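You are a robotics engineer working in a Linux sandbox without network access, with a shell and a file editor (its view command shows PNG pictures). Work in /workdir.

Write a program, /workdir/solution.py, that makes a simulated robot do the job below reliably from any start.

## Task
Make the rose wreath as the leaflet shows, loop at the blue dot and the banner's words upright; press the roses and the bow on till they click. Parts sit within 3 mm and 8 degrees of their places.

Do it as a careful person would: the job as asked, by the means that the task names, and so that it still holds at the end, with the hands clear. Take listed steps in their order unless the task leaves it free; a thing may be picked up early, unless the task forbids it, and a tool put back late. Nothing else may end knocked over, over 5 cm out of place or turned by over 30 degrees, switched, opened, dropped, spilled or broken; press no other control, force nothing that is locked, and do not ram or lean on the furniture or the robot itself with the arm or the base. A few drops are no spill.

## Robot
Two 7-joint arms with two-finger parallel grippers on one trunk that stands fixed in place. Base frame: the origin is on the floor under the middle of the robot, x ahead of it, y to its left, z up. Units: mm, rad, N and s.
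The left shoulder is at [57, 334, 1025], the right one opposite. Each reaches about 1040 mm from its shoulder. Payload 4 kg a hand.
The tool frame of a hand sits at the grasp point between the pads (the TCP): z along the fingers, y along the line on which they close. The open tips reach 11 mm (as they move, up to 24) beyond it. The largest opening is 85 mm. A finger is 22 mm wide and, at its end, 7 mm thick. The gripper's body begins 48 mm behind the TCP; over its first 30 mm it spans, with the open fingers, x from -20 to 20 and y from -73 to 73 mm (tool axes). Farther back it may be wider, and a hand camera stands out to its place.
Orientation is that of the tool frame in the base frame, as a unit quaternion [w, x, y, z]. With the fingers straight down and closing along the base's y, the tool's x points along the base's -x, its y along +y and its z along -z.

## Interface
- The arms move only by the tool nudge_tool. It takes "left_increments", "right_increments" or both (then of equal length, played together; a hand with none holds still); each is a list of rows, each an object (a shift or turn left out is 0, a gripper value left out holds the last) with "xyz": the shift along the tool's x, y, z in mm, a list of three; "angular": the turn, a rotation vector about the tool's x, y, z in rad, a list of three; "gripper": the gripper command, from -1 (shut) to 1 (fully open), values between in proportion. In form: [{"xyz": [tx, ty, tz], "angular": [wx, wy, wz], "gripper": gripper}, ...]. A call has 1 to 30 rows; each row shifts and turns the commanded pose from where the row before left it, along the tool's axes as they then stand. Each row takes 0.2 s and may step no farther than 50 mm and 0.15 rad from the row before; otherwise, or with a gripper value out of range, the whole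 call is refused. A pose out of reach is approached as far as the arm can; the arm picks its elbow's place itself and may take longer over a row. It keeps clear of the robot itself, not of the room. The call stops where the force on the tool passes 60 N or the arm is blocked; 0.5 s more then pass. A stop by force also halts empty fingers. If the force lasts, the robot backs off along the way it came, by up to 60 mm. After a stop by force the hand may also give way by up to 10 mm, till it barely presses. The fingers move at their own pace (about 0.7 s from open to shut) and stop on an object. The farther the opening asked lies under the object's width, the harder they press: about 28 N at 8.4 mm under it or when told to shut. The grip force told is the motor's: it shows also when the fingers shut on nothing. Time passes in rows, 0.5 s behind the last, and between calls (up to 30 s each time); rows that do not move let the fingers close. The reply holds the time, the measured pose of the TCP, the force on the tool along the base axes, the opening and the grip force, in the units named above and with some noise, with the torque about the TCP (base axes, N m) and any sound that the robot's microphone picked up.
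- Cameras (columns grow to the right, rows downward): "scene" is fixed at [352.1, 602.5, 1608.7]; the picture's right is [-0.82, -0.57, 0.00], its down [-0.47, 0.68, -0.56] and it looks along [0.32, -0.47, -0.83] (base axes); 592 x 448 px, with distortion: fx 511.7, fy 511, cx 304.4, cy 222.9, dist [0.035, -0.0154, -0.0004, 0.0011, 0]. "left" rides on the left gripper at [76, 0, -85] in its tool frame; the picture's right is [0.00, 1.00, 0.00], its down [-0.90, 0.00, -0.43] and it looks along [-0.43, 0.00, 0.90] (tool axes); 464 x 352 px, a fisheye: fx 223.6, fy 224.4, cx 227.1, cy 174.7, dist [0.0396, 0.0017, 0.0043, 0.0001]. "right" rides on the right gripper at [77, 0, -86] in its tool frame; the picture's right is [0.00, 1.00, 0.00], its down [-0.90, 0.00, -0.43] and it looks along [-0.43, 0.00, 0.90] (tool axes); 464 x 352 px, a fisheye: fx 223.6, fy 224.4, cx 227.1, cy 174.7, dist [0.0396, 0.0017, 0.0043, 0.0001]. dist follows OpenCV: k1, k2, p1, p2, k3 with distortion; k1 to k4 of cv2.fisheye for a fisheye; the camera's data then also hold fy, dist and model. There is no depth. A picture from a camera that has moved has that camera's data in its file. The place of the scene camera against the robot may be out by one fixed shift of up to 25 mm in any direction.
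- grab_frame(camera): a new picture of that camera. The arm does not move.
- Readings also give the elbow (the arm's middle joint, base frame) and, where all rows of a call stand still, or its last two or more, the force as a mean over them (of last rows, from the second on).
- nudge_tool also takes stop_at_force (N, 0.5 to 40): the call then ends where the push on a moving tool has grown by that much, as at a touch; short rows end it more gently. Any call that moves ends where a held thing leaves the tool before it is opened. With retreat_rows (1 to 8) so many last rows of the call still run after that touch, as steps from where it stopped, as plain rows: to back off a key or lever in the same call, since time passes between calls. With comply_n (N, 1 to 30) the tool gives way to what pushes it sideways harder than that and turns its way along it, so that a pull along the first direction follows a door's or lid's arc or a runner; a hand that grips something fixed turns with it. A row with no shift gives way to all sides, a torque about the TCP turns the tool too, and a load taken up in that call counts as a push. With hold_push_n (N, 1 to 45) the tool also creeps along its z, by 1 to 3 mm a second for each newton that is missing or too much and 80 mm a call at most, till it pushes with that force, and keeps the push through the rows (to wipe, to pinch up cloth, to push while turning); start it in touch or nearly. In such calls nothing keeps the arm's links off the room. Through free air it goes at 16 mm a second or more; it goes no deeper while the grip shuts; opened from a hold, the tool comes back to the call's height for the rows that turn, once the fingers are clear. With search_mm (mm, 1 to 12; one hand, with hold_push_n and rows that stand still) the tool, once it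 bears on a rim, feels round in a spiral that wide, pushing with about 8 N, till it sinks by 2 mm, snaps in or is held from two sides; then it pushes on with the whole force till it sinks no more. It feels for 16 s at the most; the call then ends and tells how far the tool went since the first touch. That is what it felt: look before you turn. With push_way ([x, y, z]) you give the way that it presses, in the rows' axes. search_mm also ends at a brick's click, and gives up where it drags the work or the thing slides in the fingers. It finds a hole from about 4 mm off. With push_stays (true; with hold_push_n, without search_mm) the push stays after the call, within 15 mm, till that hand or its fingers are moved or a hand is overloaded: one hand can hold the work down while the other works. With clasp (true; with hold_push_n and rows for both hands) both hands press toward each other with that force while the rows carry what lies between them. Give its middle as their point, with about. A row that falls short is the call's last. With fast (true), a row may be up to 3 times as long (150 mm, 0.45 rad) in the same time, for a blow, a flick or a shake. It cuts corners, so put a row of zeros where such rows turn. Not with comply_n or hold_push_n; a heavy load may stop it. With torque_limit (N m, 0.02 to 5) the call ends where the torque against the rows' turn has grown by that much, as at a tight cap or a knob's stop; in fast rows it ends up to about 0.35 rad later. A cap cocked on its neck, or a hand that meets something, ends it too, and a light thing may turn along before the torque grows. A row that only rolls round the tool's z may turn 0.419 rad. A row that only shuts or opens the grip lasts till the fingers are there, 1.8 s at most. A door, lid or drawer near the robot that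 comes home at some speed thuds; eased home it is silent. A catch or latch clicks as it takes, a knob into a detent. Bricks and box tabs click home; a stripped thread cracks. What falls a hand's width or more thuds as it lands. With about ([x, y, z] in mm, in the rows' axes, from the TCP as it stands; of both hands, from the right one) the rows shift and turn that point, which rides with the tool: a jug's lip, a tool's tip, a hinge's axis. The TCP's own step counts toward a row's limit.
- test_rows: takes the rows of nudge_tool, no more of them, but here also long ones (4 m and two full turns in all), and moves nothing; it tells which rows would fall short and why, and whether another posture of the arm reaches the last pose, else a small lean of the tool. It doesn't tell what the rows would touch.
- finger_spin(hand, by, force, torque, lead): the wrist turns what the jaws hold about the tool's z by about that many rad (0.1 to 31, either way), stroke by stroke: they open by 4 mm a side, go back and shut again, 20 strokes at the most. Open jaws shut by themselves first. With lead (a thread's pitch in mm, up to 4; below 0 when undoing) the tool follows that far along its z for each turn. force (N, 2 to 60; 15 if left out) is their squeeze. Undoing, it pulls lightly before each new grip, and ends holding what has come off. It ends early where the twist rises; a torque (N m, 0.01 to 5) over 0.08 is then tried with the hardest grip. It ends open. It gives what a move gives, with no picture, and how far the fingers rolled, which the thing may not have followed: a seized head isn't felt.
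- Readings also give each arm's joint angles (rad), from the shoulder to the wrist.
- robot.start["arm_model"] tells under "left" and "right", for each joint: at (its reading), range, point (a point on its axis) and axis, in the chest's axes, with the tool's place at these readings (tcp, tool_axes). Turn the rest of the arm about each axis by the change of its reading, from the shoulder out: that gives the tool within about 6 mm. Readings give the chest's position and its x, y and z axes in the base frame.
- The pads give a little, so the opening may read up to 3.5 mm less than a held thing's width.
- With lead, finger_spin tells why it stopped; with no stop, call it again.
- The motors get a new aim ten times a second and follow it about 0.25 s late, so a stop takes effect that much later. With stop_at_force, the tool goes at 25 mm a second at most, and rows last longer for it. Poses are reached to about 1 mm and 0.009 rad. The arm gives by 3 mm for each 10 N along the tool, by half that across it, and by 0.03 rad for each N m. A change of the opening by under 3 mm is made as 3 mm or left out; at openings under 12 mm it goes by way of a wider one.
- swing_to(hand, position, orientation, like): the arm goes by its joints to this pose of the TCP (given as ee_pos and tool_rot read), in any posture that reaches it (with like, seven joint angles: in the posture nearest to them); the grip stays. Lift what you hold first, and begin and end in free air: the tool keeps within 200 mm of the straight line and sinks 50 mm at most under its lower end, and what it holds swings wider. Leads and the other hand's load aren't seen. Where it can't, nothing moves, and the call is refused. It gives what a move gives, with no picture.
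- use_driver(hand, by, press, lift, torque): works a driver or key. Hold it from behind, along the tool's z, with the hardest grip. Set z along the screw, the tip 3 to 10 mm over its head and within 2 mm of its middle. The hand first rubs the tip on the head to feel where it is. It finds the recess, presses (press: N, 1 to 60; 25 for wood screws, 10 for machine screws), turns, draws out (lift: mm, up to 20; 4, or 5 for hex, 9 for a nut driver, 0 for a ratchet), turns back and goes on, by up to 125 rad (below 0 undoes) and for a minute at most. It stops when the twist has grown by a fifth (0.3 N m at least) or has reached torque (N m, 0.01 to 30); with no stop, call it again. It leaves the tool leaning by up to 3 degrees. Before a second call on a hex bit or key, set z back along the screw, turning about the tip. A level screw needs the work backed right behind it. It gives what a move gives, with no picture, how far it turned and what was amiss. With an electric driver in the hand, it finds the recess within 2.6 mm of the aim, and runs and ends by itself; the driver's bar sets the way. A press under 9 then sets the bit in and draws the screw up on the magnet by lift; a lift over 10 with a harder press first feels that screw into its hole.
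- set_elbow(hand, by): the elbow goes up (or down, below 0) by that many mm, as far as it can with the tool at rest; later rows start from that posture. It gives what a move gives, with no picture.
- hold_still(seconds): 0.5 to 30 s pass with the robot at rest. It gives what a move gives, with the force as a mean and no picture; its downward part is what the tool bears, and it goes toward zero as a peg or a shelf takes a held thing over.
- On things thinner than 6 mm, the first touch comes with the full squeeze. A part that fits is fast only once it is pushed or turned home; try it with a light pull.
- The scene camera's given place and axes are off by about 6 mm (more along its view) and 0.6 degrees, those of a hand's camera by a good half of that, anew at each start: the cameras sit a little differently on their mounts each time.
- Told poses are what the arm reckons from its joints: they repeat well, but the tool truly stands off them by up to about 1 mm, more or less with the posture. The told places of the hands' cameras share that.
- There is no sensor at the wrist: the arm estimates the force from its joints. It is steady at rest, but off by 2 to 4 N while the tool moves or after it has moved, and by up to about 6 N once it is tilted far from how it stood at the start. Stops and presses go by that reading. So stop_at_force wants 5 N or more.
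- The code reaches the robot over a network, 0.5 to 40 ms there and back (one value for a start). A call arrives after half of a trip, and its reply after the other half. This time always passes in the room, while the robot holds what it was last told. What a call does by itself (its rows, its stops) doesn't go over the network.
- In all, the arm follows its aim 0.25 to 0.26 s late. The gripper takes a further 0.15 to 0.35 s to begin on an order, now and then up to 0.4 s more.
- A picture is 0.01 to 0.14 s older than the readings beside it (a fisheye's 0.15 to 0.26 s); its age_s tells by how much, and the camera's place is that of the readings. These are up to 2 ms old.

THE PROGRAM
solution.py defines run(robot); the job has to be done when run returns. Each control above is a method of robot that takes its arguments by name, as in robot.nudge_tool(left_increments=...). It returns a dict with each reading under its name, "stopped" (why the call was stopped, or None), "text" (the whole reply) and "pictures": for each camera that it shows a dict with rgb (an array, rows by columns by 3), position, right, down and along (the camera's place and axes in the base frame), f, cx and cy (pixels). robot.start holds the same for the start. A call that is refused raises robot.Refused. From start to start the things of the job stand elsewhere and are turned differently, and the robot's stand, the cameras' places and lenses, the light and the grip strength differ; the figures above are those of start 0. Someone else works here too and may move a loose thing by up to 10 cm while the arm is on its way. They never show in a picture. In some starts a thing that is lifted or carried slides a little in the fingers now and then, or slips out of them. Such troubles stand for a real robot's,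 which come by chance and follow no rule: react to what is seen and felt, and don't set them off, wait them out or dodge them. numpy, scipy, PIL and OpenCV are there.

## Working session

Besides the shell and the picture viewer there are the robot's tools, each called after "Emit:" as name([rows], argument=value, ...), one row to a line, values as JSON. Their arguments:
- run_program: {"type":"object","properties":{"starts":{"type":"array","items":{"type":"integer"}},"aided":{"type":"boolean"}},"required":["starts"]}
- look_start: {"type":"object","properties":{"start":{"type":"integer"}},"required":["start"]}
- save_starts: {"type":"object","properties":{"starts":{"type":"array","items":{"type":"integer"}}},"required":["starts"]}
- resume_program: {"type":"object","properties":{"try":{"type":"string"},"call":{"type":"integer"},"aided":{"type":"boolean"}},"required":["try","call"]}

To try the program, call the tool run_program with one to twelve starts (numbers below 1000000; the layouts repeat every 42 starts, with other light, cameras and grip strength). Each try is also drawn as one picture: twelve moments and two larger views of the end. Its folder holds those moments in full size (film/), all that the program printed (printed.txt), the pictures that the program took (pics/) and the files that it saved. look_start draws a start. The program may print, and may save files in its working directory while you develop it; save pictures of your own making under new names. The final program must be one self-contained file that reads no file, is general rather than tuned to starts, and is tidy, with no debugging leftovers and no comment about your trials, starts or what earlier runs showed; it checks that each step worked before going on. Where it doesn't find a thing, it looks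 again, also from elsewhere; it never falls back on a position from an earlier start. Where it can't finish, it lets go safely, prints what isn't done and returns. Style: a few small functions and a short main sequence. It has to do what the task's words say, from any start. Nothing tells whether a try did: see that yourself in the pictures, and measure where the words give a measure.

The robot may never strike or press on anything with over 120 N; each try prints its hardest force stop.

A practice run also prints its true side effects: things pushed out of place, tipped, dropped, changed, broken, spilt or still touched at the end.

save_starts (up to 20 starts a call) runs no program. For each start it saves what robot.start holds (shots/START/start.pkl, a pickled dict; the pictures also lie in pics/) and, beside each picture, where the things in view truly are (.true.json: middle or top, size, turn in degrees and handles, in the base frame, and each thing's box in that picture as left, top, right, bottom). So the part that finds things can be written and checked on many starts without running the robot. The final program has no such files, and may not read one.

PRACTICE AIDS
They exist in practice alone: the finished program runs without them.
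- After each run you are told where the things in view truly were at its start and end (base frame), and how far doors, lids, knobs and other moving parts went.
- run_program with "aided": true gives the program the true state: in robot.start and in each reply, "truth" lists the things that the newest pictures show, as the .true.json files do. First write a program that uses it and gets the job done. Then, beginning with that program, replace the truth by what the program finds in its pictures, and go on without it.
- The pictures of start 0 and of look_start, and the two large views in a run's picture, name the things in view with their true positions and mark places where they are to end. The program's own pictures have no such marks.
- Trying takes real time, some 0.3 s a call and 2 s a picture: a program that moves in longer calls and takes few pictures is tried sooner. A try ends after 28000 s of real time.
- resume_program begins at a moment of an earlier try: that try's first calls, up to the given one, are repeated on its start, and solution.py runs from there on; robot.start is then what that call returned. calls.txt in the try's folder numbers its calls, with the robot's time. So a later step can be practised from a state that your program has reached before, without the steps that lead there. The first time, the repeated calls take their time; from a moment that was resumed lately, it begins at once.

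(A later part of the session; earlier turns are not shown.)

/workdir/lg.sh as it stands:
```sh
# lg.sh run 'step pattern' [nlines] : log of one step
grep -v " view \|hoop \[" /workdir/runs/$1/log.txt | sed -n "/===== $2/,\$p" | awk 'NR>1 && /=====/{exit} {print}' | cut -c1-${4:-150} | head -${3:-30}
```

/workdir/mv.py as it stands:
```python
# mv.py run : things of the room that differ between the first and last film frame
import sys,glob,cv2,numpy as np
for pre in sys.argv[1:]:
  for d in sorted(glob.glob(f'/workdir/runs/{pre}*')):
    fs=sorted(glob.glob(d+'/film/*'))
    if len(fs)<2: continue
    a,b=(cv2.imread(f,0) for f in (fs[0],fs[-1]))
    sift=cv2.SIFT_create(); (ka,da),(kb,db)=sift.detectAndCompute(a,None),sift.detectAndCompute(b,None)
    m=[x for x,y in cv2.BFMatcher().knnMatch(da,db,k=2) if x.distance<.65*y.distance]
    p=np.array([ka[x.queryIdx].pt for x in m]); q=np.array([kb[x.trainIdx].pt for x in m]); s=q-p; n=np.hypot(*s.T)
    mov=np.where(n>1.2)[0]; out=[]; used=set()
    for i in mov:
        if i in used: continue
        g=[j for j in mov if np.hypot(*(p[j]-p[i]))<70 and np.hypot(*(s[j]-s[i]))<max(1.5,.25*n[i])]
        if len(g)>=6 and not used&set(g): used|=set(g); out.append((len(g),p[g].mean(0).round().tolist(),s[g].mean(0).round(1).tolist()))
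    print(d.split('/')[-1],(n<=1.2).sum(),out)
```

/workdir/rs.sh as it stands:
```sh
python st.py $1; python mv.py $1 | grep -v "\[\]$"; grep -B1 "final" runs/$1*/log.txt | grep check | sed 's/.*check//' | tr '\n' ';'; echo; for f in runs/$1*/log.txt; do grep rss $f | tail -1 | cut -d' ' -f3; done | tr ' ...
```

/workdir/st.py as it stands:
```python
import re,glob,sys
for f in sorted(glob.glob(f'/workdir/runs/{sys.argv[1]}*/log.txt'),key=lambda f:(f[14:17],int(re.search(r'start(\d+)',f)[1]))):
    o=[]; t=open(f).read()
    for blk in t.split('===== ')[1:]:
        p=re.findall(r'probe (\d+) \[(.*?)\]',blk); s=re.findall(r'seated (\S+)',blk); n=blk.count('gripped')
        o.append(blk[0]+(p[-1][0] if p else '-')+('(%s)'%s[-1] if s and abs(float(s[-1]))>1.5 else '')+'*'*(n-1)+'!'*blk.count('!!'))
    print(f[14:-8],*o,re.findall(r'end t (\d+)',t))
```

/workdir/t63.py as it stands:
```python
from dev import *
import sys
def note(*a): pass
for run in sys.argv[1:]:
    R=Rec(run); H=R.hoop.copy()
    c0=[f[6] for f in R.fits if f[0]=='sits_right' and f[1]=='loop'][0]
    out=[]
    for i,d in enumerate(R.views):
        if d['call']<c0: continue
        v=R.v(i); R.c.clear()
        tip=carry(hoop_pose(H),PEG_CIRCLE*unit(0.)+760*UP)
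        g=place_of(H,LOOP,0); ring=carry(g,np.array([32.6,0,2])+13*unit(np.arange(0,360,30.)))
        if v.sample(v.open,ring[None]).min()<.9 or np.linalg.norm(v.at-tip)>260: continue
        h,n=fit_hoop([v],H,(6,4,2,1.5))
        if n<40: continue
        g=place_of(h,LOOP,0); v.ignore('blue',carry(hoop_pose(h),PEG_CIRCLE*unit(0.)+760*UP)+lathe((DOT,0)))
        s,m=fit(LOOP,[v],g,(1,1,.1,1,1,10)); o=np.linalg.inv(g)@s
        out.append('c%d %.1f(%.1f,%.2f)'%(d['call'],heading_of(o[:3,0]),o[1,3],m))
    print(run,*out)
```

Emit:
run_program(starts=[340,341,342,343,344,345,346,347])

```text
start 340: the program ran to its end; ended at 1131 s after 821 calls; force stops 0; side effects: none; picture: runs/075_start340/film.png
truly, at the start (base frame, mm): wreath hoop middle [642.0, 68.0, 765.0], turned -90.0 degrees; greeting banner middle [681.0, 356.0, 769.0], turned -90.0 degrees; hanging loop middle [587.0, 267.0, 769.0], turned 180.0 degrees; leaf pair middle [472.0, 448.0, 768.0], turned -90.0 degrees; leaf pair middle [471.0, 356.0, 768.0], turned -90.0 degrees; leaf pair middle [471.0, 264.0, 768.0], turned -90.0 degrees; leaf pair middle [530.0, 448.0, 768.0], turned -90.0 degrees; leaf pair middle [529.0, 356.0, 768.0], turned -90.0 degrees; leaf pair middle [529.0, 264.0, 768.0], turned -90.0 degrees; leaf pair middle [588.0, 448.0, 768.0], turned -90.0 degrees; leaf pair middle [587.0, 356.0, 768.0], turned -90.0 degrees; wreath rose middle [573.0, -214.0, 774.0], turned 180.0 degrees; wreath rose middle [450.0, -157.0, 774.0], turned 178.0 degrees; wreath rose middle [638.0, -214.0, 774.0], turned -105.0 degrees; wreath rose middle [478.0, -373.0, 774.0], turned 109.0 degrees; wreath rose middle [550.0, -363.0, 774.0], turned -76.0 degrees
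truly, at the end (base frame, mm): wreath hoop middle [612.0, 67.0, 765.0], turned -90.0 degrees; greeting banner middle [628.0, 67.0, 761.0], turned -90.0 degrees; hanging loop middle [724.0, 66.0, 765.0], turned -90.0 degrees; leaf pair middle [526.0, 99.0, 767.0], turned -1.0 degrees; leaf pair middle [566.0, 147.0, 767.0], turned -38.0 degrees; leaf pair middle [525.0, 35.0, 767.0], turned -140.0 degrees; leaf pair middle [566.0, -13.0, 767.0], turned -99.0 degrees; leaf pair middle [628.0, -25.0, 767.0], turned -60.0 degrees; leaf pair middle [683.0, 7.0, 767.0], turned -20.0 degrees; leaf pair middle [683.0, 126.0, 767.0], turned -120.0 degrees; leaf pair middle [629.0, 158.0, 767.0], turned -80.0 degrees; wreath rose middle [684.0, 126.0, 789.0], turned 83.0 degrees; wreath rose middle [525.0, 35.0, 789.0], turned -160.0 degrees; wreath rose middle [683.0, 7.0, 789.0], turned -87.0 degrees; wreath rose middle [628.0, -25.0, 789.0], turned 160.0 degrees; wreath rose middle [629.0, 158.0, 789.0], turned -30.0 degrees
Peg 0: the bow does not sit right.

start 341: the program ran to its end; ended at 982 s after 725 calls; force stops 0; side effects: none; picture: runs/075_start341/film.png
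truly, at the start (base frame, mm): wreath hoop middle [537.0, -86.0, 765.0], turned -86.0 degrees; greeting banner middle [635.0, 205.0, 769.0], turned -90.0 degrees; hanging loop middle [541.0, 116.0, 769.0], turned 180.0 degrees; leaf pair middle [425.0, 297.0, 768.0], turned -90.0 degrees; leaf pair middle [425.0, 205.0, 768.0], turned -90.0 degrees; leaf pair middle [425.0, 113.0, 768.0], turned -90.0 degrees; leaf pair middle [483.0, 297.0, 768.0], turned -90.0 degrees; leaf pair middle [483.0, 205.0, 768.0], turned -90.0 degrees; leaf pair middle [483.0, 113.0, 768.0], turned -90.0 degrees; leaf pair middle [541.0, 297.0, 768.0], turned -90.0 degrees; leaf pair middle [541.0, 205.0, 768.0], turned -90.0 degrees; wreath rose middle [563.0, -384.0, 774.0], turned 45.0 degrees; wreath rose middle [428.0, -257.0, 774.0], turned -128.0 degrees; wreath rose middle [663.0, -386.0, 774.0], turned 59.0 degrees; wreath rose middle [472.0, -489.0, 774.0], turned -177.0 degrees; wreath rose middle [545.0, -485.0, 774.0], turned -90.0 degrees
truly, at the end (base frame, mm): wreath hoop middle [541.0, -88.0, 765.0], turned -87.0 degrees; greeting banner middle [557.0, -88.0, 761.0], turned -87.0 degrees; hanging loop middle [652.0, -81.0, 765.0], turned -82.0 degrees; leaf pair middle [452.0, -61.0, 767.0], turned -176.0 degrees; leaf pair middle [608.0, -24.0, 767.0], turned -116.0 degrees; leaf pair middle [552.0, 5.0, 767.0], turned -77.0 degrees; leaf pair middle [615.0, -144.0, 767.0], turned -16.0 degrees; leaf pair middle [562.0, -179.0, 767.0], turned -57.0 degrees; leaf pair middle [499.0, -171.0, 767.0], turned -96.0 degrees; leaf pair middle [490.0, -10.0, 767.0], turned -36.0 degrees; leaf pair middle [456.0, -125.0, 767.0], turned -136.0 degrees; wreath rose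 middle [608.0, -25.0, 789.0], turned 77.0 degrees; wreath rose middle [455.0, -125.0, 789.0], turned -114.0 degrees; wreath rose middle [490.0, -10.0, 789.0], turned 95.0 degrees; wreath rose middle [562.0, -179.0, 789.0], turned -122.0 degrees; wreath rose middle [552.0, 4.0, 789.0], turned -50.0 degrees
Peg 8: the leaf pair does not sit right.
Peg 8: the left arm was stopped: stopped in row 6 (left hand): the held thing left the tool; the commanded pose is now the measured one.

start 342: the program ran to its end; ended at 1231 s after 847 calls; force stops 0; side effects: none; picture: runs/075_start342/film.png
truly, at the start (base frame, mm): wreath hoop middle [696.0, 66.0, 765.0], turned -88.0 degrees; greeting banner middle [790.0, 350.0, 769.0], turned -93.0 degrees; hanging loop middle [692.0, 266.0, 769.0], turned 177.0 degrees; leaf pair middle [585.0, 452.0, 768.0], turned -93.0 degrees; leaf pair middle [580.0, 360.0, 768.0], turned -93.0 degrees; leaf pair middle [576.0, 268.0, 768.0], turned -93.0 degrees; leaf pair middle [643.0, 449.0, 768.0], turned -93.0 degrees; leaf pair middle [638.0, 357.0, 768.0], turned -93.0 degrees; leaf pair middle [634.0, 265.0, 768.0], turned -93.0 degrees; leaf pair middle [701.0, 446.0, 768.0], turned -93.0 degrees; leaf pair middle [696.0, 355.0, 768.0], turned -93.0 degrees; wreath rose middle [730.0, -236.0, 774.0], turned -94.0 degrees; wreath rose middle [553.0, -158.0, 774.0], turned -7.0 degrees; wreath rose middle [829.0, -256.0, 774.0], turned 110.0 degrees; wreath rose middle [604.0, -380.0, 774.0], turned -13.0 degrees; wreath rose middle [696.0, -402.0, 765.0], turned -124.0 degrees
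truly, at the end (base frame, mm): wreath hoop middle [617.0, 64.0, 765.0], turned -89.0 degrees; greeting banner middle [634.0, 65.0, 761.0], turned -89.0 degrees; hanging loop middle [729.0, 67.0, 765.0], turned -89.0 degrees; leaf pair middle [686.0, 125.0, 767.0], turned -119.0 degrees; leaf pair middle [636.0, -27.0, 767.0], turned -58.0 degrees; leaf pair middle [569.0, 143.0, 767.0], turned -39.0 degrees; leaf pair middle [690.0, 6.0, 767.0], turned -18.0 degrees; leaf pair middle [529.0, 94.0, 767.0], turned 1.0 degrees; leaf pair middle [572.0, -18.0, 767.0], turned 80.0 degrees; leaf pair middle [631.0, 156.0, 767.0], turned 102.0 degrees; leaf pair middle [531.0, 30.0, 767.0], turned -139.0 degrees; wreath rose middle [573.0, -18.0, 789.0], turned -80.0 degrees; wreath rose middle [631.0, 156.0, 789.0], turned -138.0 degrees; wreath rose middle [690.0, 6.0, 789.0], turned 128.0 degrees; wreath rose middle [529.0, 94.0, 789.0], turned -34.0 degrees; wreath rose middle [530.0, 30.0, 789.0], turned -39.0 degrees

start 343: the program ran to its end; ended at 969 s after 730 calls; force stops 0; side effects: none; picture: runs/075_start343/film.png
truly, at the start (base frame, mm): wreath hoop middle [638.0, 61.0, 765.0], turned -98.0 degrees; greeting banner middle [740.0, 361.0, 769.0], turned -88.0 degrees; hanging loop middle [649.0, 269.0, 769.0], turned -178.0 degrees; leaf pair middle [527.0, 445.0, 768.0], turned -88.0 degrees; leaf pair middle [530.0, 353.0, 768.0], turned -88.0 degrees; leaf pair middle [534.0, 261.0, 768.0], turned -88.0 degrees; leaf pair middle [585.0, 448.0, 768.0], turned -88.0 degrees; leaf pair middle [588.0, 356.0, 768.0], turned -88.0 degrees; leaf pair middle [592.0, 264.0, 768.0], turned -88.0 degrees; leaf pair middle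 [643.0, 450.0, 768.0], turned -88.0 degrees; leaf pair middle [646.0, 358.0, 768.0], turned -88.0 degrees; wreath rose middle [619.0, -269.0, 774.0], turned -133.0 degrees; wreath rose middle [565.0, -131.0, 774.0], turned 108.0 degrees; wreath rose middle [690.0, -232.0, 774.0], turned 168.0 degrees; wreath rose middle [494.0, -323.0, 774.0], turned 151.0 degrees; wreath rose middle [627.0, -357.0, 774.0], turned 92.0 degrees
truly, at the end (base frame, mm): wreath hoop middle [618.0, 61.0, 765.0], turned -98.0 degrees; greeting banner middle [635.0, 60.0, 761.0], turned -98.0 degrees; hanging loop middle [729.0, 46.0, 765.0], turned -98.0 degrees; leaf pair middle [561.0, -12.0, 767.0], turned -108.0 degrees; leaf pair middle [647.0, 149.0, 767.0], turned -87.0 degrees; leaf pair middle [622.0, -31.0, 767.0], turned -68.0 degrees; leaf pair middle [584.0, 148.0, 767.0], turned -48.0 degrees; leaf pair middle [698.0, 111.0, 767.0], turned -128.0 degrees; leaf pair middle [527.0, 42.0, 767.0], turned -148.0 degrees; leaf pair middle [681.0, -7.0, 767.0], turned -28.0 degrees; leaf pair middle [537.0, 105.0, 767.0], turned -8.0 degrees; wreath rose middle [697.0, 111.0, 789.0], turned 118.0 degrees; wreath rose middle [647.0, 150.0, 789.0], turned -34.0 degrees; wreath rose middle [584.0, 148.0, 789.0], turned -157.0 degrees; wreath rose middle [622.0, -32.0, 789.0], turned -163.0 degrees; wreath rose middle [527.0, 42.0, 789.0], turned 133.0 degrees

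start 344: the program ran to its end; ended at 954 s after 701 calls; force stops 0; side effects: none; picture: runs/075_start344/film.png
truly, at the start (base frame, mm): wreath hoop middle [681.0, -56.0, 765.0], turned -89.0 degrees; greeting banner middle [724.0, 241.0, 769.0], turned -94.0 degrees; hanging loop middle [623.0, 160.0, 769.0], turned 176.0 degrees; leaf pair middle [521.0, 349.0, 768.0], turned -94.0 degrees; leaf pair middle [514.0, 258.0, 768.0], turned -94.0 degrees; leaf pair middle [507.0, 166.0, 768.0], turned -94.0 degrees; leaf pair middle [579.0, 345.0, 768.0], turned -94.0 degrees; leaf pair middle [572.0, 253.0, 768.0], turned -94.0 degrees; leaf pair middle [565.0, 162.0, 768.0], turned -94.0 degrees; leaf pair middle [637.0, 340.0, 768.0], turned -94.0 degrees; leaf pair middle [630.0, 249.0, 768.0], turned -94.0 degrees; wreath rose middle [645.0, -334.0, 774.0], turned -135.0 degrees; wreath rose middle [555.0, -291.0, 774.0], turned 25.0 degrees; wreath rose middle [775.0, -328.0, 774.0], turned 102.0 degrees; wreath rose middle [560.0, -465.0, 774.0], turned -119.0 degrees; wreath rose middle [666.0, -421.0, 774.0], turned 14.0 degrees
truly, at the end (base frame, mm): wreath hoop middle [620.0, -57.0, 765.0], turned -90.0 degrees; greeting banner middle [636.0, -56.0, 761.0], turned -90.0 degrees; hanging loop middle [731.0, -56.0, 765.0], turned -89.0 degrees; leaf pair middle [636.0, 36.0, 767.0], turned -80.0 degrees; leaf pair middle [691.0, -116.0, 767.0], turned -19.0 degrees; leaf pair middle [691.0, 3.0, 767.0], turned -120.0 degrees; leaf pair middle [573.0, -137.0, 767.0], turned -99.0 degrees; leaf pair middle [572.0, 24.0, 767.0], turned -39.0 degrees; leaf pair middle [532.0, -89.0, 767.0], turned -140.0 degrees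; leaf pair middle [636.0, -148.0, 767.0], turned -59.0 degrees; leaf pair middle [532.0, -24.0, 767.0], turned 180.0 degrees; wreath rose middle [691.0, 3.0, 789.0], turned 143.0 degrees; wreath rose middle [532.0, -89.0, 789.0], turned 44.0 degrees; wreath rose middle [573.0, 24.0, 789.0], turned 135.0 degrees; wreath rose middle [532.0, -25.0, 789.0], turned -141.0 degrees; wreath rose middle [636.0, 35.0, 789.0], turned 60.0 degrees

start 345: the program ran to its end; ended at 901 s after 659 calls; force stops 0; side effects: none; picture: runs/075_start345/film.png
truly, at the start (base frame, mm): wreath hoop middle [622.0, -87.0, 765.0], turned -91.0 degrees; greeting banner middle [685.0, 205.0, 769.0], turned -90.0 degrees; hanging loop middle [591.0, 116.0, 769.0], turned 180.0 degrees; leaf pair middle [475.0, 297.0, 768.0], turned -90.0 degrees; leaf pair middle [475.0, 205.0, 768.0], turned -90.0 degrees; leaf pair middle [475.0, 113.0, 768.0], turned -90.0 degrees; leaf pair middle [533.0, 297.0, 768.0], turned -90.0 degrees; leaf pair middle [533.0, 205.0, 768.0], turned -90.0 degrees; leaf pair middle [533.0, 113.0, 768.0], turned -90.0 degrees; leaf pair middle [591.0, 297.0, 768.0], turned -90.0 degrees; leaf pair middle [591.0, 205.0, 768.0], turned -90.0 degrees; wreath rose middle [554.0, -372.0, 774.0], turned -29.0 degrees; wreath rose middle [502.0, -286.0, 774.0], turned -93.0 degrees; wreath rose middle [756.0, -454.0, 765.0], turned 45.0 degrees; wreath rose middle [493.0, -465.0, 774.0], turned -93.0 degrees; wreath rose middle [587.0, -483.0, 774.0], turned -96.0 degrees
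truly, at the end (base frame, mm): wreath hoop middle [595.0, -88.0, 765.0], turned -92.0 degrees; greeting banner middle [611.0, -88.0, 761.0], turned -92.0 degrees; hanging loop middle [706.0, -91.0, 765.0], turned -91.0 degrees; leaf pair middle [546.0, -167.0, 767.0], turned -101.0 degrees; leaf pair middle [665.0, -149.0, 767.0], turned -22.0 degrees; leaf pair middle [608.0, -179.0, 767.0], turned -62.0 degrees; leaf pair middle [508.0, -53.0, 767.0], turned 179.0 degrees; leaf pair middle [507.0, -117.0, 767.0], turned -141.0 degrees; leaf pair middle [550.0, -6.0, 767.0], turned -41.0 degrees; leaf pair middle [668.0, -30.0, 767.0], turned -121.0 degrees; leaf pair middle [613.0, 4.0, 767.0], turned -81.0 degrees; wreath rose middle [668.0, -30.0, 789.0], turned -2.0 degrees; wreath rose middle [507.0, -117.0, 789.0], turned -102.0 degrees; wreath rose middle [664.0, -149.0, 789.0], turned 10.0 degrees; wreath rose middle [508.0, -54.0, 789.0], turned 23.0 degrees; wreath rose middle [614.0, 3.0, 789.0], turned -78.0 degrees

start 346: the program ran to its end; ended at 1039 s after 755 calls; force stops 0; side effects: none; picture: runs/075_start346/film.png
truly, at the start (base frame, mm): wreath hoop middle [677.0, 21.0, 765.0], turned -89.0 degrees; greeting banner middle [777.0, 302.0, 769.0], turned -90.0 degrees; hanging loop middle [684.0, 212.0, 769.0], turned -180.0 degrees; leaf pair middle [567.0, 392.0, 768.0], turned -90.0 degrees; leaf pair middle [567.0, 300.0, 768.0], turned -90.0 degrees; leaf pair middle [568.0, 208.0, 768.0], turned -90.0 degrees; leaf pair middle [625.0, 393.0, 768.0], turned -90.0 degrees; leaf pair middle [625.0, 301.0, 768.0], turned -90.0 degrees; leaf pair middle [626.0, 209.0, 768.0], turned -90.0 degrees;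 leaf pair middle [683.0, 393.0, 768.0], turned -90.0 degrees; leaf pair middle [683.0, 301.0, 768.0], turned -90.0 degrees; wreath rose middle [673.0, -271.0, 774.0], turned -113.0 degrees; wreath rose middle [562.0, -238.0, 774.0], turned -3.0 degrees; wreath rose middle [767.0, -312.0, 774.0], turned -6.0 degrees; wreath rose middle [630.0, -452.0, 765.0], turned -50.0 degrees; wreath rose middle [696.0, -400.0, 774.0], turned 31.0 degrees
truly, at the end (base frame, mm): wreath hoop middle [617.0, 27.0, 765.0], turned -88.0 degrees; greeting banner middle [632.0, 28.0, 761.0], turned -88.0 degrees; hanging loop middle [728.0, 32.0, 765.0], turned -87.0 degrees; leaf pair middle [685.0, 90.0, 767.0], turned -118.0 degrees; leaf pair middle [531.0, -8.0, 767.0], turned -137.0 degrees; leaf pair middle [690.0, -29.0, 767.0], turned -17.0 degrees; leaf pair middle [637.0, -64.0, 767.0], turned -57.0 degrees; leaf pair middle [574.0, -55.0, 767.0], turned -97.0 degrees; leaf pair middle [528.0, 55.0, 767.0], turned -177.0 degrees; leaf pair middle [567.0, 106.0, 767.0], turned -37.0 degrees; leaf pair middle [629.0, 120.0, 767.0], turned 102.0 degrees; wreath rose middle [685.0, 90.0, 789.0], turned -173.0 degrees; wreath rose middle [629.0, 119.0, 789.0], turned -47.0 degrees; wreath rose middle [567.0, 105.0, 789.0], turned 42.0 degrees; wreath rose middle [637.0, -64.0, 789.0], turned 34.0 degrees; wreath rose middle [531.0, -9.0, 789.0], turned 70.0 degrees

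start 347: the program ran to its end; ended at 1047 s after 737 calls; force stops 0; side effects: none; picture: runs/075_start347/film.png
truly, at the start (base frame, mm): wreath hoop middle [587.0, 11.0, 765.0], turned -95.0 degrees; greeting banner middle [646.0, 297.0, 769.0], turned -91.0 degrees; hanging loop middle [550.0, 210.0, 769.0], turned 179.0 degrees; leaf pair middle [438.0, 393.0, 768.0], turned -91.0 degrees; leaf pair middle [436.0, 301.0, 768.0], turned -91.0 degrees; leaf pair middle [434.0, 209.0, 768.0], turned -91.0 degrees; leaf pair middle [496.0, 392.0, 768.0], turned -91.0 degrees; leaf pair middle [494.0, 300.0, 768.0], turned -91.0 degrees; leaf pair middle [492.0, 208.0, 768.0], turned -91.0 degrees; leaf pair middle [554.0, 391.0, 768.0], turned -91.0 degrees; leaf pair middle [552.0, 299.0, 768.0], turned -91.0 degrees; wreath rose middle [547.0, -365.0, 774.0], turned 9.0 degrees; wreath rose middle [400.0, -197.0, 774.0], turned -63.0 degrees; wreath rose middle [639.0, -300.0, 774.0], turned -92.0 degrees; wreath rose middle [400.0, -431.0, 774.0], turned 90.0 degrees; wreath rose middle [529.0, -453.0, 765.0], turned -116.0 degrees
truly, at the end (base frame, mm): wreath hoop middle [587.0, 10.0, 765.0], turned -96.0 degrees; greeting banner middle [604.0, 8.0, 761.0], turned -96.0 degrees; hanging loop middle [698.0, 0.0, 765.0], turned -95.0 degrees; leaf pair middle [595.0, -83.0, 767.0], turned -65.0 degrees; leaf pair middle [652.0, -56.0, 767.0], turned -25.0 degrees; leaf pair middle [498.0, -13.0, 767.0], turned -145.0 degrees; leaf pair middle [534.0, -65.0, 767.0], turned -105.0 degrees; leaf pair middle [613.0, 100.0, 767.0], turned 95.0 degrees; leaf pair middle [550.0, 95.0, 767.0], turned -46.0 degrees; leaf pair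 middle [665.0, 62.0, 767.0], turned 54.0 degrees; leaf pair middle [504.0, 50.0, 767.0], turned -6.0 degrees; wreath rose middle [664.0, 63.0, 789.0], turned 41.0 degrees; wreath rose middle [613.0, 100.0, 789.0], turned -139.0 degrees; wreath rose middle [549.0, 95.0, 789.0], turned -53.0 degrees; wreath rose middle [595.0, -82.0, 789.0], turned 129.0 degrees; wreath rose middle [497.0, -13.0, 789.0], turned -18.0 degrees
```

```bash
cd /workdir && sh rs.sh 075; grep -h -A2 faint runs/075*/log.txt | grep -v "^--" | sed 's/^c[0-9]* //' | paste - - - | cut -c1-110 | head -50; python t63.py 075_start341; sh lg.sh 075_start341 'leaf pair 8' 70 | grep -v tries;  sh lg.sh 075_start340 'bow 0' 120 | grep -v 'tries\|pinch\|faint'
```

```text
075_start340 b0 l0 l0 l0 l0 l0 l0 l0 l0 l0 w0 w0 p0 p0 y0 y0 r0 r0 b0***! ['1130']
075_start341 b0 l2 l0 l0 l0 l0 l0 l0 l0 l0***!! w0 w0 p0 p0 y0 y0 r0 r0 b3 ['981']
075_start342 b0 l0 l0 l0 l0 l0 l0 l1 l0 l0 w3* w0 p0 p14* y0 y0 r0 r0 b0* ['1230']
075_start343 b0 l0 l0 l0 l0 l0 l0 l0 l0 l0 w0 w0 p0 p0 y0 y0 r0 r0 b4* ['969']
075_start344 b0 l1 l0 l0 l0 l1 l0 l0 l0 l0 w0 w0 p0 p0 y0 y0 r0 r0 b4* ['953']
075_start345 b0 l0 l0 l0 l0 l0 l0 l0 l0 l0 w0 w0 p0 p0 y0 y0* r0 r0 b0 ['900']
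075_start346 b0 l0 l0 l3 l0 l0 l0 l0 l0 l0 w0 w0 p0 p0 y0 y0 r0 r0* b4* ['1039']
075_start347 b0 l0 l0 l0 l0 l0 l0 l0 l0 l0 w0 w0 p0 p0* y0 y0 r0 r0 b0** ['1047']
 <-0.0 0.5 1.5|0.0 0.1 -0.0> 0.04; <0.0 0.2 1.5|1.0 0.2 0.0> 0.05; <-0.0 0.4 1.5|-1.0 0.1 0.0> 0.04; <-1.1 0.5 1.5|1.4 -0.0 -0.0> 0.04; <-0.3 0.6 1.5|0.3 -0.3 -0.1> 0.04; <0.8 0.5 1.5|-1.1 -0.2 0.0> 0.05; <0.3 0.7 1.5|-0.9 -0.0 -0.1> 0.04; <-0.1 0.4 1.5|0.4 0.2 0.1> 0.04;
216 220 234 213 209 231 237 234 faint 0.70 0.50 0.10 0.10	pinch 42.20 42.40 0.50	faint 0.50 0.60 0.20 0.50
   view 86 right [575.0 -215.4 789.9] [-43.6 10.4 10.5]	gripped 42.00 5.30	faint 0.40 0.10
pinch 42.80 43.60 0.00	pinch 42.50 43.20 1.60	faint 0.80 0.10 0.80 0.50
   view 104 right [451.0 -156.3 790.8] [-15.4 -0.2 -0.2]	gripped 41.60 6.00	faint 0.40 0.10
pinch 43.10 43.60 0.50	faint 0.50 0.10 0.60 0.10	pinch 42.80 43.60 2.00
   view 110 right [468.8 -234.0 789.8] [-28.6 2.4 4.3]	faint 0.70 1.10 0.40 1.00	   view 122 right [564.3 -134
gripped 41.60 6.40	faint 0.50 1.00 0.90 0.60	gripped 16.80 7.60
   view 139 right [702.8 9.2 855.7] [-89.5 12.3 -4.8]	faint 0.60 0.80 0.80 0.50	   view 140 right [405.5 -360.
gripped 41.70 7.90	faint 0.90 0.60 0.60 0.30	   view 146 right [542.9 -304.7 789.6] [-40.3 -0.1 -0.0]
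gripped 42.30 7.30	faint 0.50 1.00 0.90 0.70	   view 93 right [774.3 -75.7 788.1] [-104.7 -5.4 -23.2]
gripped 42.00 7.60	faint 0.30 0.50 0.50 0.60	   view 117 right [662.7 -300.8 790.1] [-36.2 0.0 0.1]
gripped 42.80 6.20	faint 0.70 1.30	   view 123 right [553.7 -158.0 789.8] [-28.6 4.9 8.8]
gripped 42.50 8.10	faint 0.40 0.70 0.40 0.10	   view 132 right [689.3 -406.0 786.7] [-269.2 -11.9 -14.9]
gripped 43.20 6.30	faint 0.50 0.20 0.10 0.30	pinch 42.50 43.20 0.00
pinch 42.20 42.80 1.10	faint 0.70 1.20 0.90 0.30	   view 162 right [675.1 -116.1 790.1] [-77.3 -0.2 0.0]
gripped 43.20 6.10	faint 0.30 0.20	pinch 43.10 43.50 1.30
   view 90 right [620.0 -270.8 790.0] [-40.5 9.5 11.4]	faint 0.70 0.20 0.60 0.30	   view 102 right [566.9 -131
gripped 41.50 4.70	faint 0.40 0.60 0.50 1.30	   view 114 right [689.3 -231.8 790.6] [-28.3 -2.6 -4.6]
gripped 41.50 5.50	faint 0.60 0.50 1.00 0.90	   view 132 right [627.3 -140.1 789.9] [-24.3 0.0 0.1]
gripped 42.80 6.70	faint 0.60 0.40 0.20 0.00	   view 138 right [493.8 -321.6 789.4] [-75.2 0.2 -0.1]
gripped 42.20 5.00	faint 0.30 0.40 0.20 0.10	pinch 19.40 19.00 0.10
pinch 19.10 19.00 0.00	faint 0.40 0.20 0.10	pinch 16.70 16.70 0.30
faint 0.30 0.70 0.10 0.00	pinch 16.40 16.70 0.40	faint 0.40 0.30 0.40 0.00
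gripped 16.30 7.90	   view 149 right [707.8 -7.9 856.5] [-98.0 14.9 -2.5]	faint 0.40 0.50 0.60 0.20
   view 86 right [645.1 -333.6 789.6] [-43.0 3.3 3.3]	gripped 42.90 9.20	faint 0.80 1.30
   view 92 right [767.5 -260.4 789.8] [-107.7 9.5 -3.1]	gripped 41.50 10.30	faint 0.80 0.10 0.50 0.40
   view 122 right [560.9 -464.2 789.7] [-57.4 -0.0 -0.1]	gripped 42.90 9.20	faint 0.90 0.50 1.30 0.90
gripped 15.70 12.10	set down <601.8 -406.0 756.0|-90.0 0.0 0.0> [-270.0 10.0 -0.0]	faint 0.40 0.00
pinch 42.50 43.50 1.70	   view 92 right [719.7 -281.0 790.8] [-200.3 -2.0 -4.5]	faint 0.40 0.80 1.00 0.50
   view 98 right [588.5 -484.0 790.3] [-180.5 -0.0 0.1]	gripped 42.80 8.90	faint 0.40 0.40 0.30 0.10
   view 104 right [503.7 -286.4 790.6] [-162.7 -0.1 -0.0]	gripped 42.20 8.80	faint 0.50 0.40 0.40 0.10
   view 110 right [452.2 -348.7 791.4] [-175.4 -0.1 0.0]	gripped 42.50 9.00	faint 0.60 0.80 0.80 0.80
   view 125 right [603.3 -425.1 790.3] [-278.9 0.0 0.1]	gripped 42.50 12.30	faint 0.50 0.50 0.50 0.50
   view 131 right [494.9 -467.3 789.6] [-252.6 0.1 -0.1]	gripped 42.20 9.10	faint 0.90 1.40
gripped 16.30 14.20	   view 143 right [688.8 -161.1 856.4] [-91.5 0.2 -0.1]	faint 0.30 0.30 0.40 0.80
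   view 90 right [674.5 -272.7 790.3] [-48.9 11.6 9.7]	gripped 42.80 8.30	faint 0.40 0.10
pinch 42.50 43.10 0.20	pinch 42.20 42.80 2.00	faint 0.90 0.80 0.90 0.80
   view 102 right [561.9 -238.5 789.7] [-114.8 9.2 -4.1]	gripped 42.50 8.90	faint 0.40 0.60 0.80 0.60
   view 126 right [622.9 -375.8 790.7] [-52.6 4.2 2.9]	gripped 41.90 8.30	faint 0.50 0.50 0.40 0.80
   view 132 right [670.4 -163.6 789.9] [-55.4 0.1 0.0]	gripped 41.90 7.80	faint 0.80 1.10 0.40 0.50
   view 147 right [616.8 -337.3 790.1] [-261.9 -0.4 -0.0]	gripped 42.50 8.60	faint 0.50 0.60 0.00 0.70
gripped 16.40 10.10	set down <599.8 -249.8 756.1|-90.0 1.1 -0.1> [-90.0 6.0 -0.0]	faint 0.60 0.30 0.90 0.80
gripped 15.50 11.60	   view 158 right [706.8 -14.1 857.9] [-87.2 11.6 -2.9]	faint 0.90 1.10
   view 122 right [638.7 -300.2 790.0] [-221.8 -0.1 -0.2]	gripped 42.10 6.80	faint 0.50 0.60 0.10 0.20
   view 128 right [433.0 -348.8 789.9] [-179.6 -0.2 5.0]	gripped 42.40 5.70	faint 0.60 0.60 0.60 1.00
   view 134 right [474.8 -269.4 789.9] [-60.1 0.1 0.0]	gripped 42.40 6.60	faint 0.90 1.30
   view 140 right [400.1 -431.5 789.9] [-64.1 9.1 4.3]	gripped 42.90 9.50	faint 0.70 1.10 1.40
gripped 59.70 7.50	set down <591.4 -247.5 756.0|-120.3 0.1 0.3> [-30.0 5.0 8.7]	
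075_start341 c96 3.8(0.0,0.05) c107 4.3(0.1,0.05) c114 4.1(-0.2,0.07) c116 4.2(-0.2,0.07) c118 3.9(-0.0,0.05) c142 4.0(0.0,0.05) c220 4.1(-0.2,0.14) c244 3.9(-0.2,0.09) c250 3.8(-0.4,0.13) c252 3.9(-0.3,0.13) c254 3.9(-0.3,0.12) c267 3.2(0.0,0.06) c269 3.3(0.0,0.05) c271 3.9(0.1,0.07) c287 3.8(-0.1,0.10) c290 4.2(-0.1,0.17) c292 3.4(-0.0,0.06) c294 2.9(0.0,0.07) c296 3.9(0.2,0.13) c335 3.2(0.0,0.07) c353 2.6(-0.0,0.06) c359 3.9(-0.4,0.06) c361 3.9(-0.4,0.06) c363 2.8(0.0,0.06) c390 5.0(0.1,0.07) c408 3.9(-0.4,0.12) c558 2.9(0.0,0.07) c598 3.6(0.2,0.18) c603 3.1(0.1,0.26) c636 3.8(-0.1,0.09) c693 3.3(-0.0,0.05) c709 3.3(1.5,0.28) c713 9.9(1.3,0.44) c722 3.5(0.0,0.24)
c254 ===== leaf pair 8 t 337.00
c254 rss 158
c257 first <483.6 295.7 763.1|90.0 0.9 -0.3> 0.06
c257 plan leaf pair <483.6 295.7 763.1|90.0 0.9 -0.3> 0.06 True 1.14 12 0.00 30 [90.0 -10.0 -0.0]
c259 plan leaf pair <483.1 296.0 762.2|89.9 0.0 0.0> 0.07 True 0.91 12 0.00 30 [89.9 -10.0 0.0]
c264 gripped 16.00 28.10
c267 in hand <9.6 -0.1 0.6|-1.7 4.6 -0.2> 0.31
c267 peg [0.0 -0.5 0.0] 0.51 [-0.7 -1.0 15.6]
c269 in hand <5.6 -0.6 0.7|0.5 4.8 0.1> 0.16
c269 peg [0.0 0.0 0.0] 0.50 [1.3 0.2 15.5]
c271 in hand <6.9 0.0 1.5|3.1 -5.1 0.0> 0.20
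c271 peg [-0.5 0.2 0.0] 0.40 [-6.1 5.9 15.7]
c274 probe 0 [0.0 0.0 0.0] 0.47 [0.3 -2.8 -1.3] 22.60
c275 seated 0.25 [-0.6 -1.4 -2.9]
c276 in hand <2.8 0.3 1.1|1.1 -7.4 0.2> 0.19
c276 on peg <2.6 0.1 7.0|1.3 -12.0 -2.1>
c278 clings <-18.0 5.4 22.4|-179.7 7.4 -173.3> 0.63
c280 check <-13.4 6.6 -0.0|12.3 0.1 -0.1> 0.36
c280 !! Peg 8: the leaf pair does not sit right.
c287 check <-13.2 6.4 0.0|11.3 -0.1 0.0> 0.44
c290 first <593.8 -132.5 764.0|4.5 2.2 -0.3> 0.04
c296 vein [11.4 13.4 11.4 10.3 9.7 9.1 11.9 10.0] 0.26
c296 plan leaf pair <597.4 -133.1 758.2|-175.4 0.2 -0.1> 0.09 False 13.97 16 6.25 23 [3.7 -0.4 -35.1]
c298 plan leaf pair <597.8 -133.2 756.1|-175.1 0.0 0.0> 0.17 False 14.63 16 7.04 23 [3.9 -0.2 -35.1]
c304 gripped 15.10 29.00
c305 set down <581.7 152.9 756.7|-165.2 -5.0 0.6> [13.9 3.7 -30.0]
c309 clings <7.9 0.5 29.4|-13.4 32.8 170.0> 0.19
c313 first <581.9 151.7 759.6|29.8 2.7 0.2> 0.05
c319 vein [12.5 10.9 7.6 8.1 11.4 7.6 10.4 13.0] 0.61
c319 plan leaf pair <583.9 152.1 754.3|-149.7 -0.5 -0.4> 0.05 True 8.28 20 3.39 23 [210.3 10.1 -17.3]
c321 plan leaf pair <584.4 152.1 756.0|-149.7 0.0 0.0> 0.08 True 6.96 20 2.30 23 [210.3 10.1 -17.3]
c327 gripped 16.00 29.10
c328    event stopped in row 6 (left hand): the held thing left the tool; the commanded pose is now the measured one None 
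c328 !! Peg 8: the left arm was stopped: stopped in row 6 (left hand): the held thing left the tool; the commanded pose is now the measured one.
c335 check <-0.9 0.4 -0.0|0.4 -0.3 -0.1> 0.94
c338 first <585.0 150.8 758.3|43.4 -0.1 -0.0> 0.06
c345 vein [5.1 13.0 9.0 12.6 12.1 13.4 10.3 11.6] 1.02
c345 plan leaf pair <584.5 151.4 754.2|43.3 -0.4 -1.0> 0.07 True 2.38 20 0.00 30 [43.3 -6.9 7.3]
c347 plan leaf pair <584.0 151.6 756.0|43.2 0.0 -0.0> 0.10 True 2.26 20 0.00 30 [43.2 -6.8 7.3]
c350 gripped 16.00 28.50
c353 in hand <-0.4 0.6 0.2|0.2 -0.2 0.0> 0.05
c353 peg [-0.5 -0.2 0.0] 0.48 [-0.8 -0.9 15.6]
c357 probe 0 [0.0 0.0 0.0] -0.36 [-0.3 -0.8 -1.0] 28.60
c358 seated 0.04 [-2.0 -1.1 0.8]
c359 in hand <-0.0 -0.2 0.4|-0.2 0.3 0.0> 0.09
c359 on peg <0.6 0.4 0.5|180.0 0.2 0.1>
c361 clings <0.8 0.6 25.3|179.7 8.9 -179.5> 0.09
c363 check <0.1 -0.2 0.0|0.3 0.3 0.1> 0.11
c589 ===== bow 0 t 788.00
c589 rss 174
c592 first <641.9 -361.8 757.7|-133.3 0.5 0.7> 0.03
c592 plan bow <641.9 -361.8 757.7|-133.3 0.5 0.7> 0.03 False 2.32 12 0.00 74 [-43.3 6.9 7.3]
c594 plan bow <641.0 -361.8 759.4|-133.4 0.0 0.0> 0.04 False 2.30 12 0.00 74 [-43.4 6.9 7.3]
c623 gripped 60.10 7.40
c624 set down <616.4 -290.4 756.0|-120.2 0.1 0.1> [-30.0 5.0 8.7]
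c626    event stopped in row 11 (right hand): the force on the tool changed by as much as was asked; the commanded pose now lies on the row's line, as
c631 first <617.1 -290.6 758.0|-120.2 -0.8 0.4> 0.03
c638 plan bow <617.2 -290.5 756.5|-120.2 -0.0 -0.8> 0.05 True 7.68 16 0.00 34 [-120.2 8.6 -5.0]
c640 plan bow <617.2 -290.7 756.0|-120.2 -0.0 -0.0> 0.06 True 7.68 16 0.00 34 [-120.2 8.6 -5.0]
c669 gripped 16.80 7.60
c672 in hand <-5.4 -0.6 0.4|0.4 1.1 -1.5> 0.04
c672 peg [0.8 0.0 0.0] 0.50 [-0.5 0.1 9.5]
c677 probe 0 [0.0 0.0 0.0] 3.50 [-0.5 -3.2 4.7] 8.20
c682 probe 1 [-0.0 1.5 0.1] 3.18 [0.1 -1.5 3.2] 8.00
c686 probe 2 [1.3 0.7 0.3] 3.27 [-0.4 -2.1 3.0] 8.20
c689 probe 3 [1.3 -0.8 0.2] 3.23 [-0.7 -1.2 3.0] 7.80
c694 probe 4 [0.0 -1.5 -0.1] -0.20 [2.2 -1.1 -1.2] 8.40
c695 seated 0.60 [1.4 -0.9 0.5]
c696 in hand <0.4 -0.2 0.5|-0.3 -1.0 0.1> 0.06
c696 on peg <-0.0 -2.0 3.0|-0.2 1.2 3.4>
c700 check <-0.5 -0.8 1.5|-4.7 -0.2 -0.1> 0.04
c700 !! Peg 0: the bow does not sit right.
c707 check <-2.0 1.0 1.5|-3.8 0.3 0.1> 0.07
c710 first <704.6 66.8 774.6|-94.6 0.6 0.3> 0.04
c716 plan bow <704.9 66.7 775.4|-94.7 -0.2 2.7> 0.07 False 6.88 16 0.00 34 [-95.1 9.5 -5.8]
c718 plan bow <704.5 66.8 774.8|-94.7 -0.0 0.0> 0.08 False 6.76 16 0.00 34 [-95.1 9.5 -5.8]
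c748 gripped 16.40 8.60
c749 set down <573.8 -291.0 756.0|-90.0 0.1 -0.0> [-90.0 10.0 -0.0]
c756 first <572.8 -291.7 758.1|-89.7 -0.2 1.7> 0.04
c763 plan bow <572.5 -291.6 757.1|-89.7 0.3 -0.0> 0.04 True 13.05 20 0.00 34 [-89.7 10.0 0.1]
c765 plan bow <572.6 -291.6 756.1|-89.6 0.0 -0.0> 0.05 True 12.45 20 0.00 34 [-89.6 10.0 0.1]
c797 gripped 15.60 9.10
c800 in hand <-1.4 -0.5 0.5|0.5 -0.4 -1.2> 0.04
c800 peg [0.8 0.0 0.0] 0.50 [-0.5 0.2 9.5]
c804 probe 0 [0.0 0.0 0.0] -0.23 [-0.6 -0.5 1.2] 9.50
c805 seated 0.67 [-0.6 -0.2 3.6]
c806 in hand <0.1 0.1 0.6|-0.2 -0.5 0.1> 0.05
c806 on peg <-0.5 -0.2 2.5|-0.0 1.5 3.5>
c810 check <1.0 0.5 1.5|-0.4 -0.2 -0.1> 0.05
c813    event None snap 
c813 press 7 1.12 [-3.9 -3.8 9.0] True
c819 check <-0.0 0.5 1.5|0.0 0.1 -0.0> 0.04
c819 final True
c821 rss 216
c821 end t 1130.60
```

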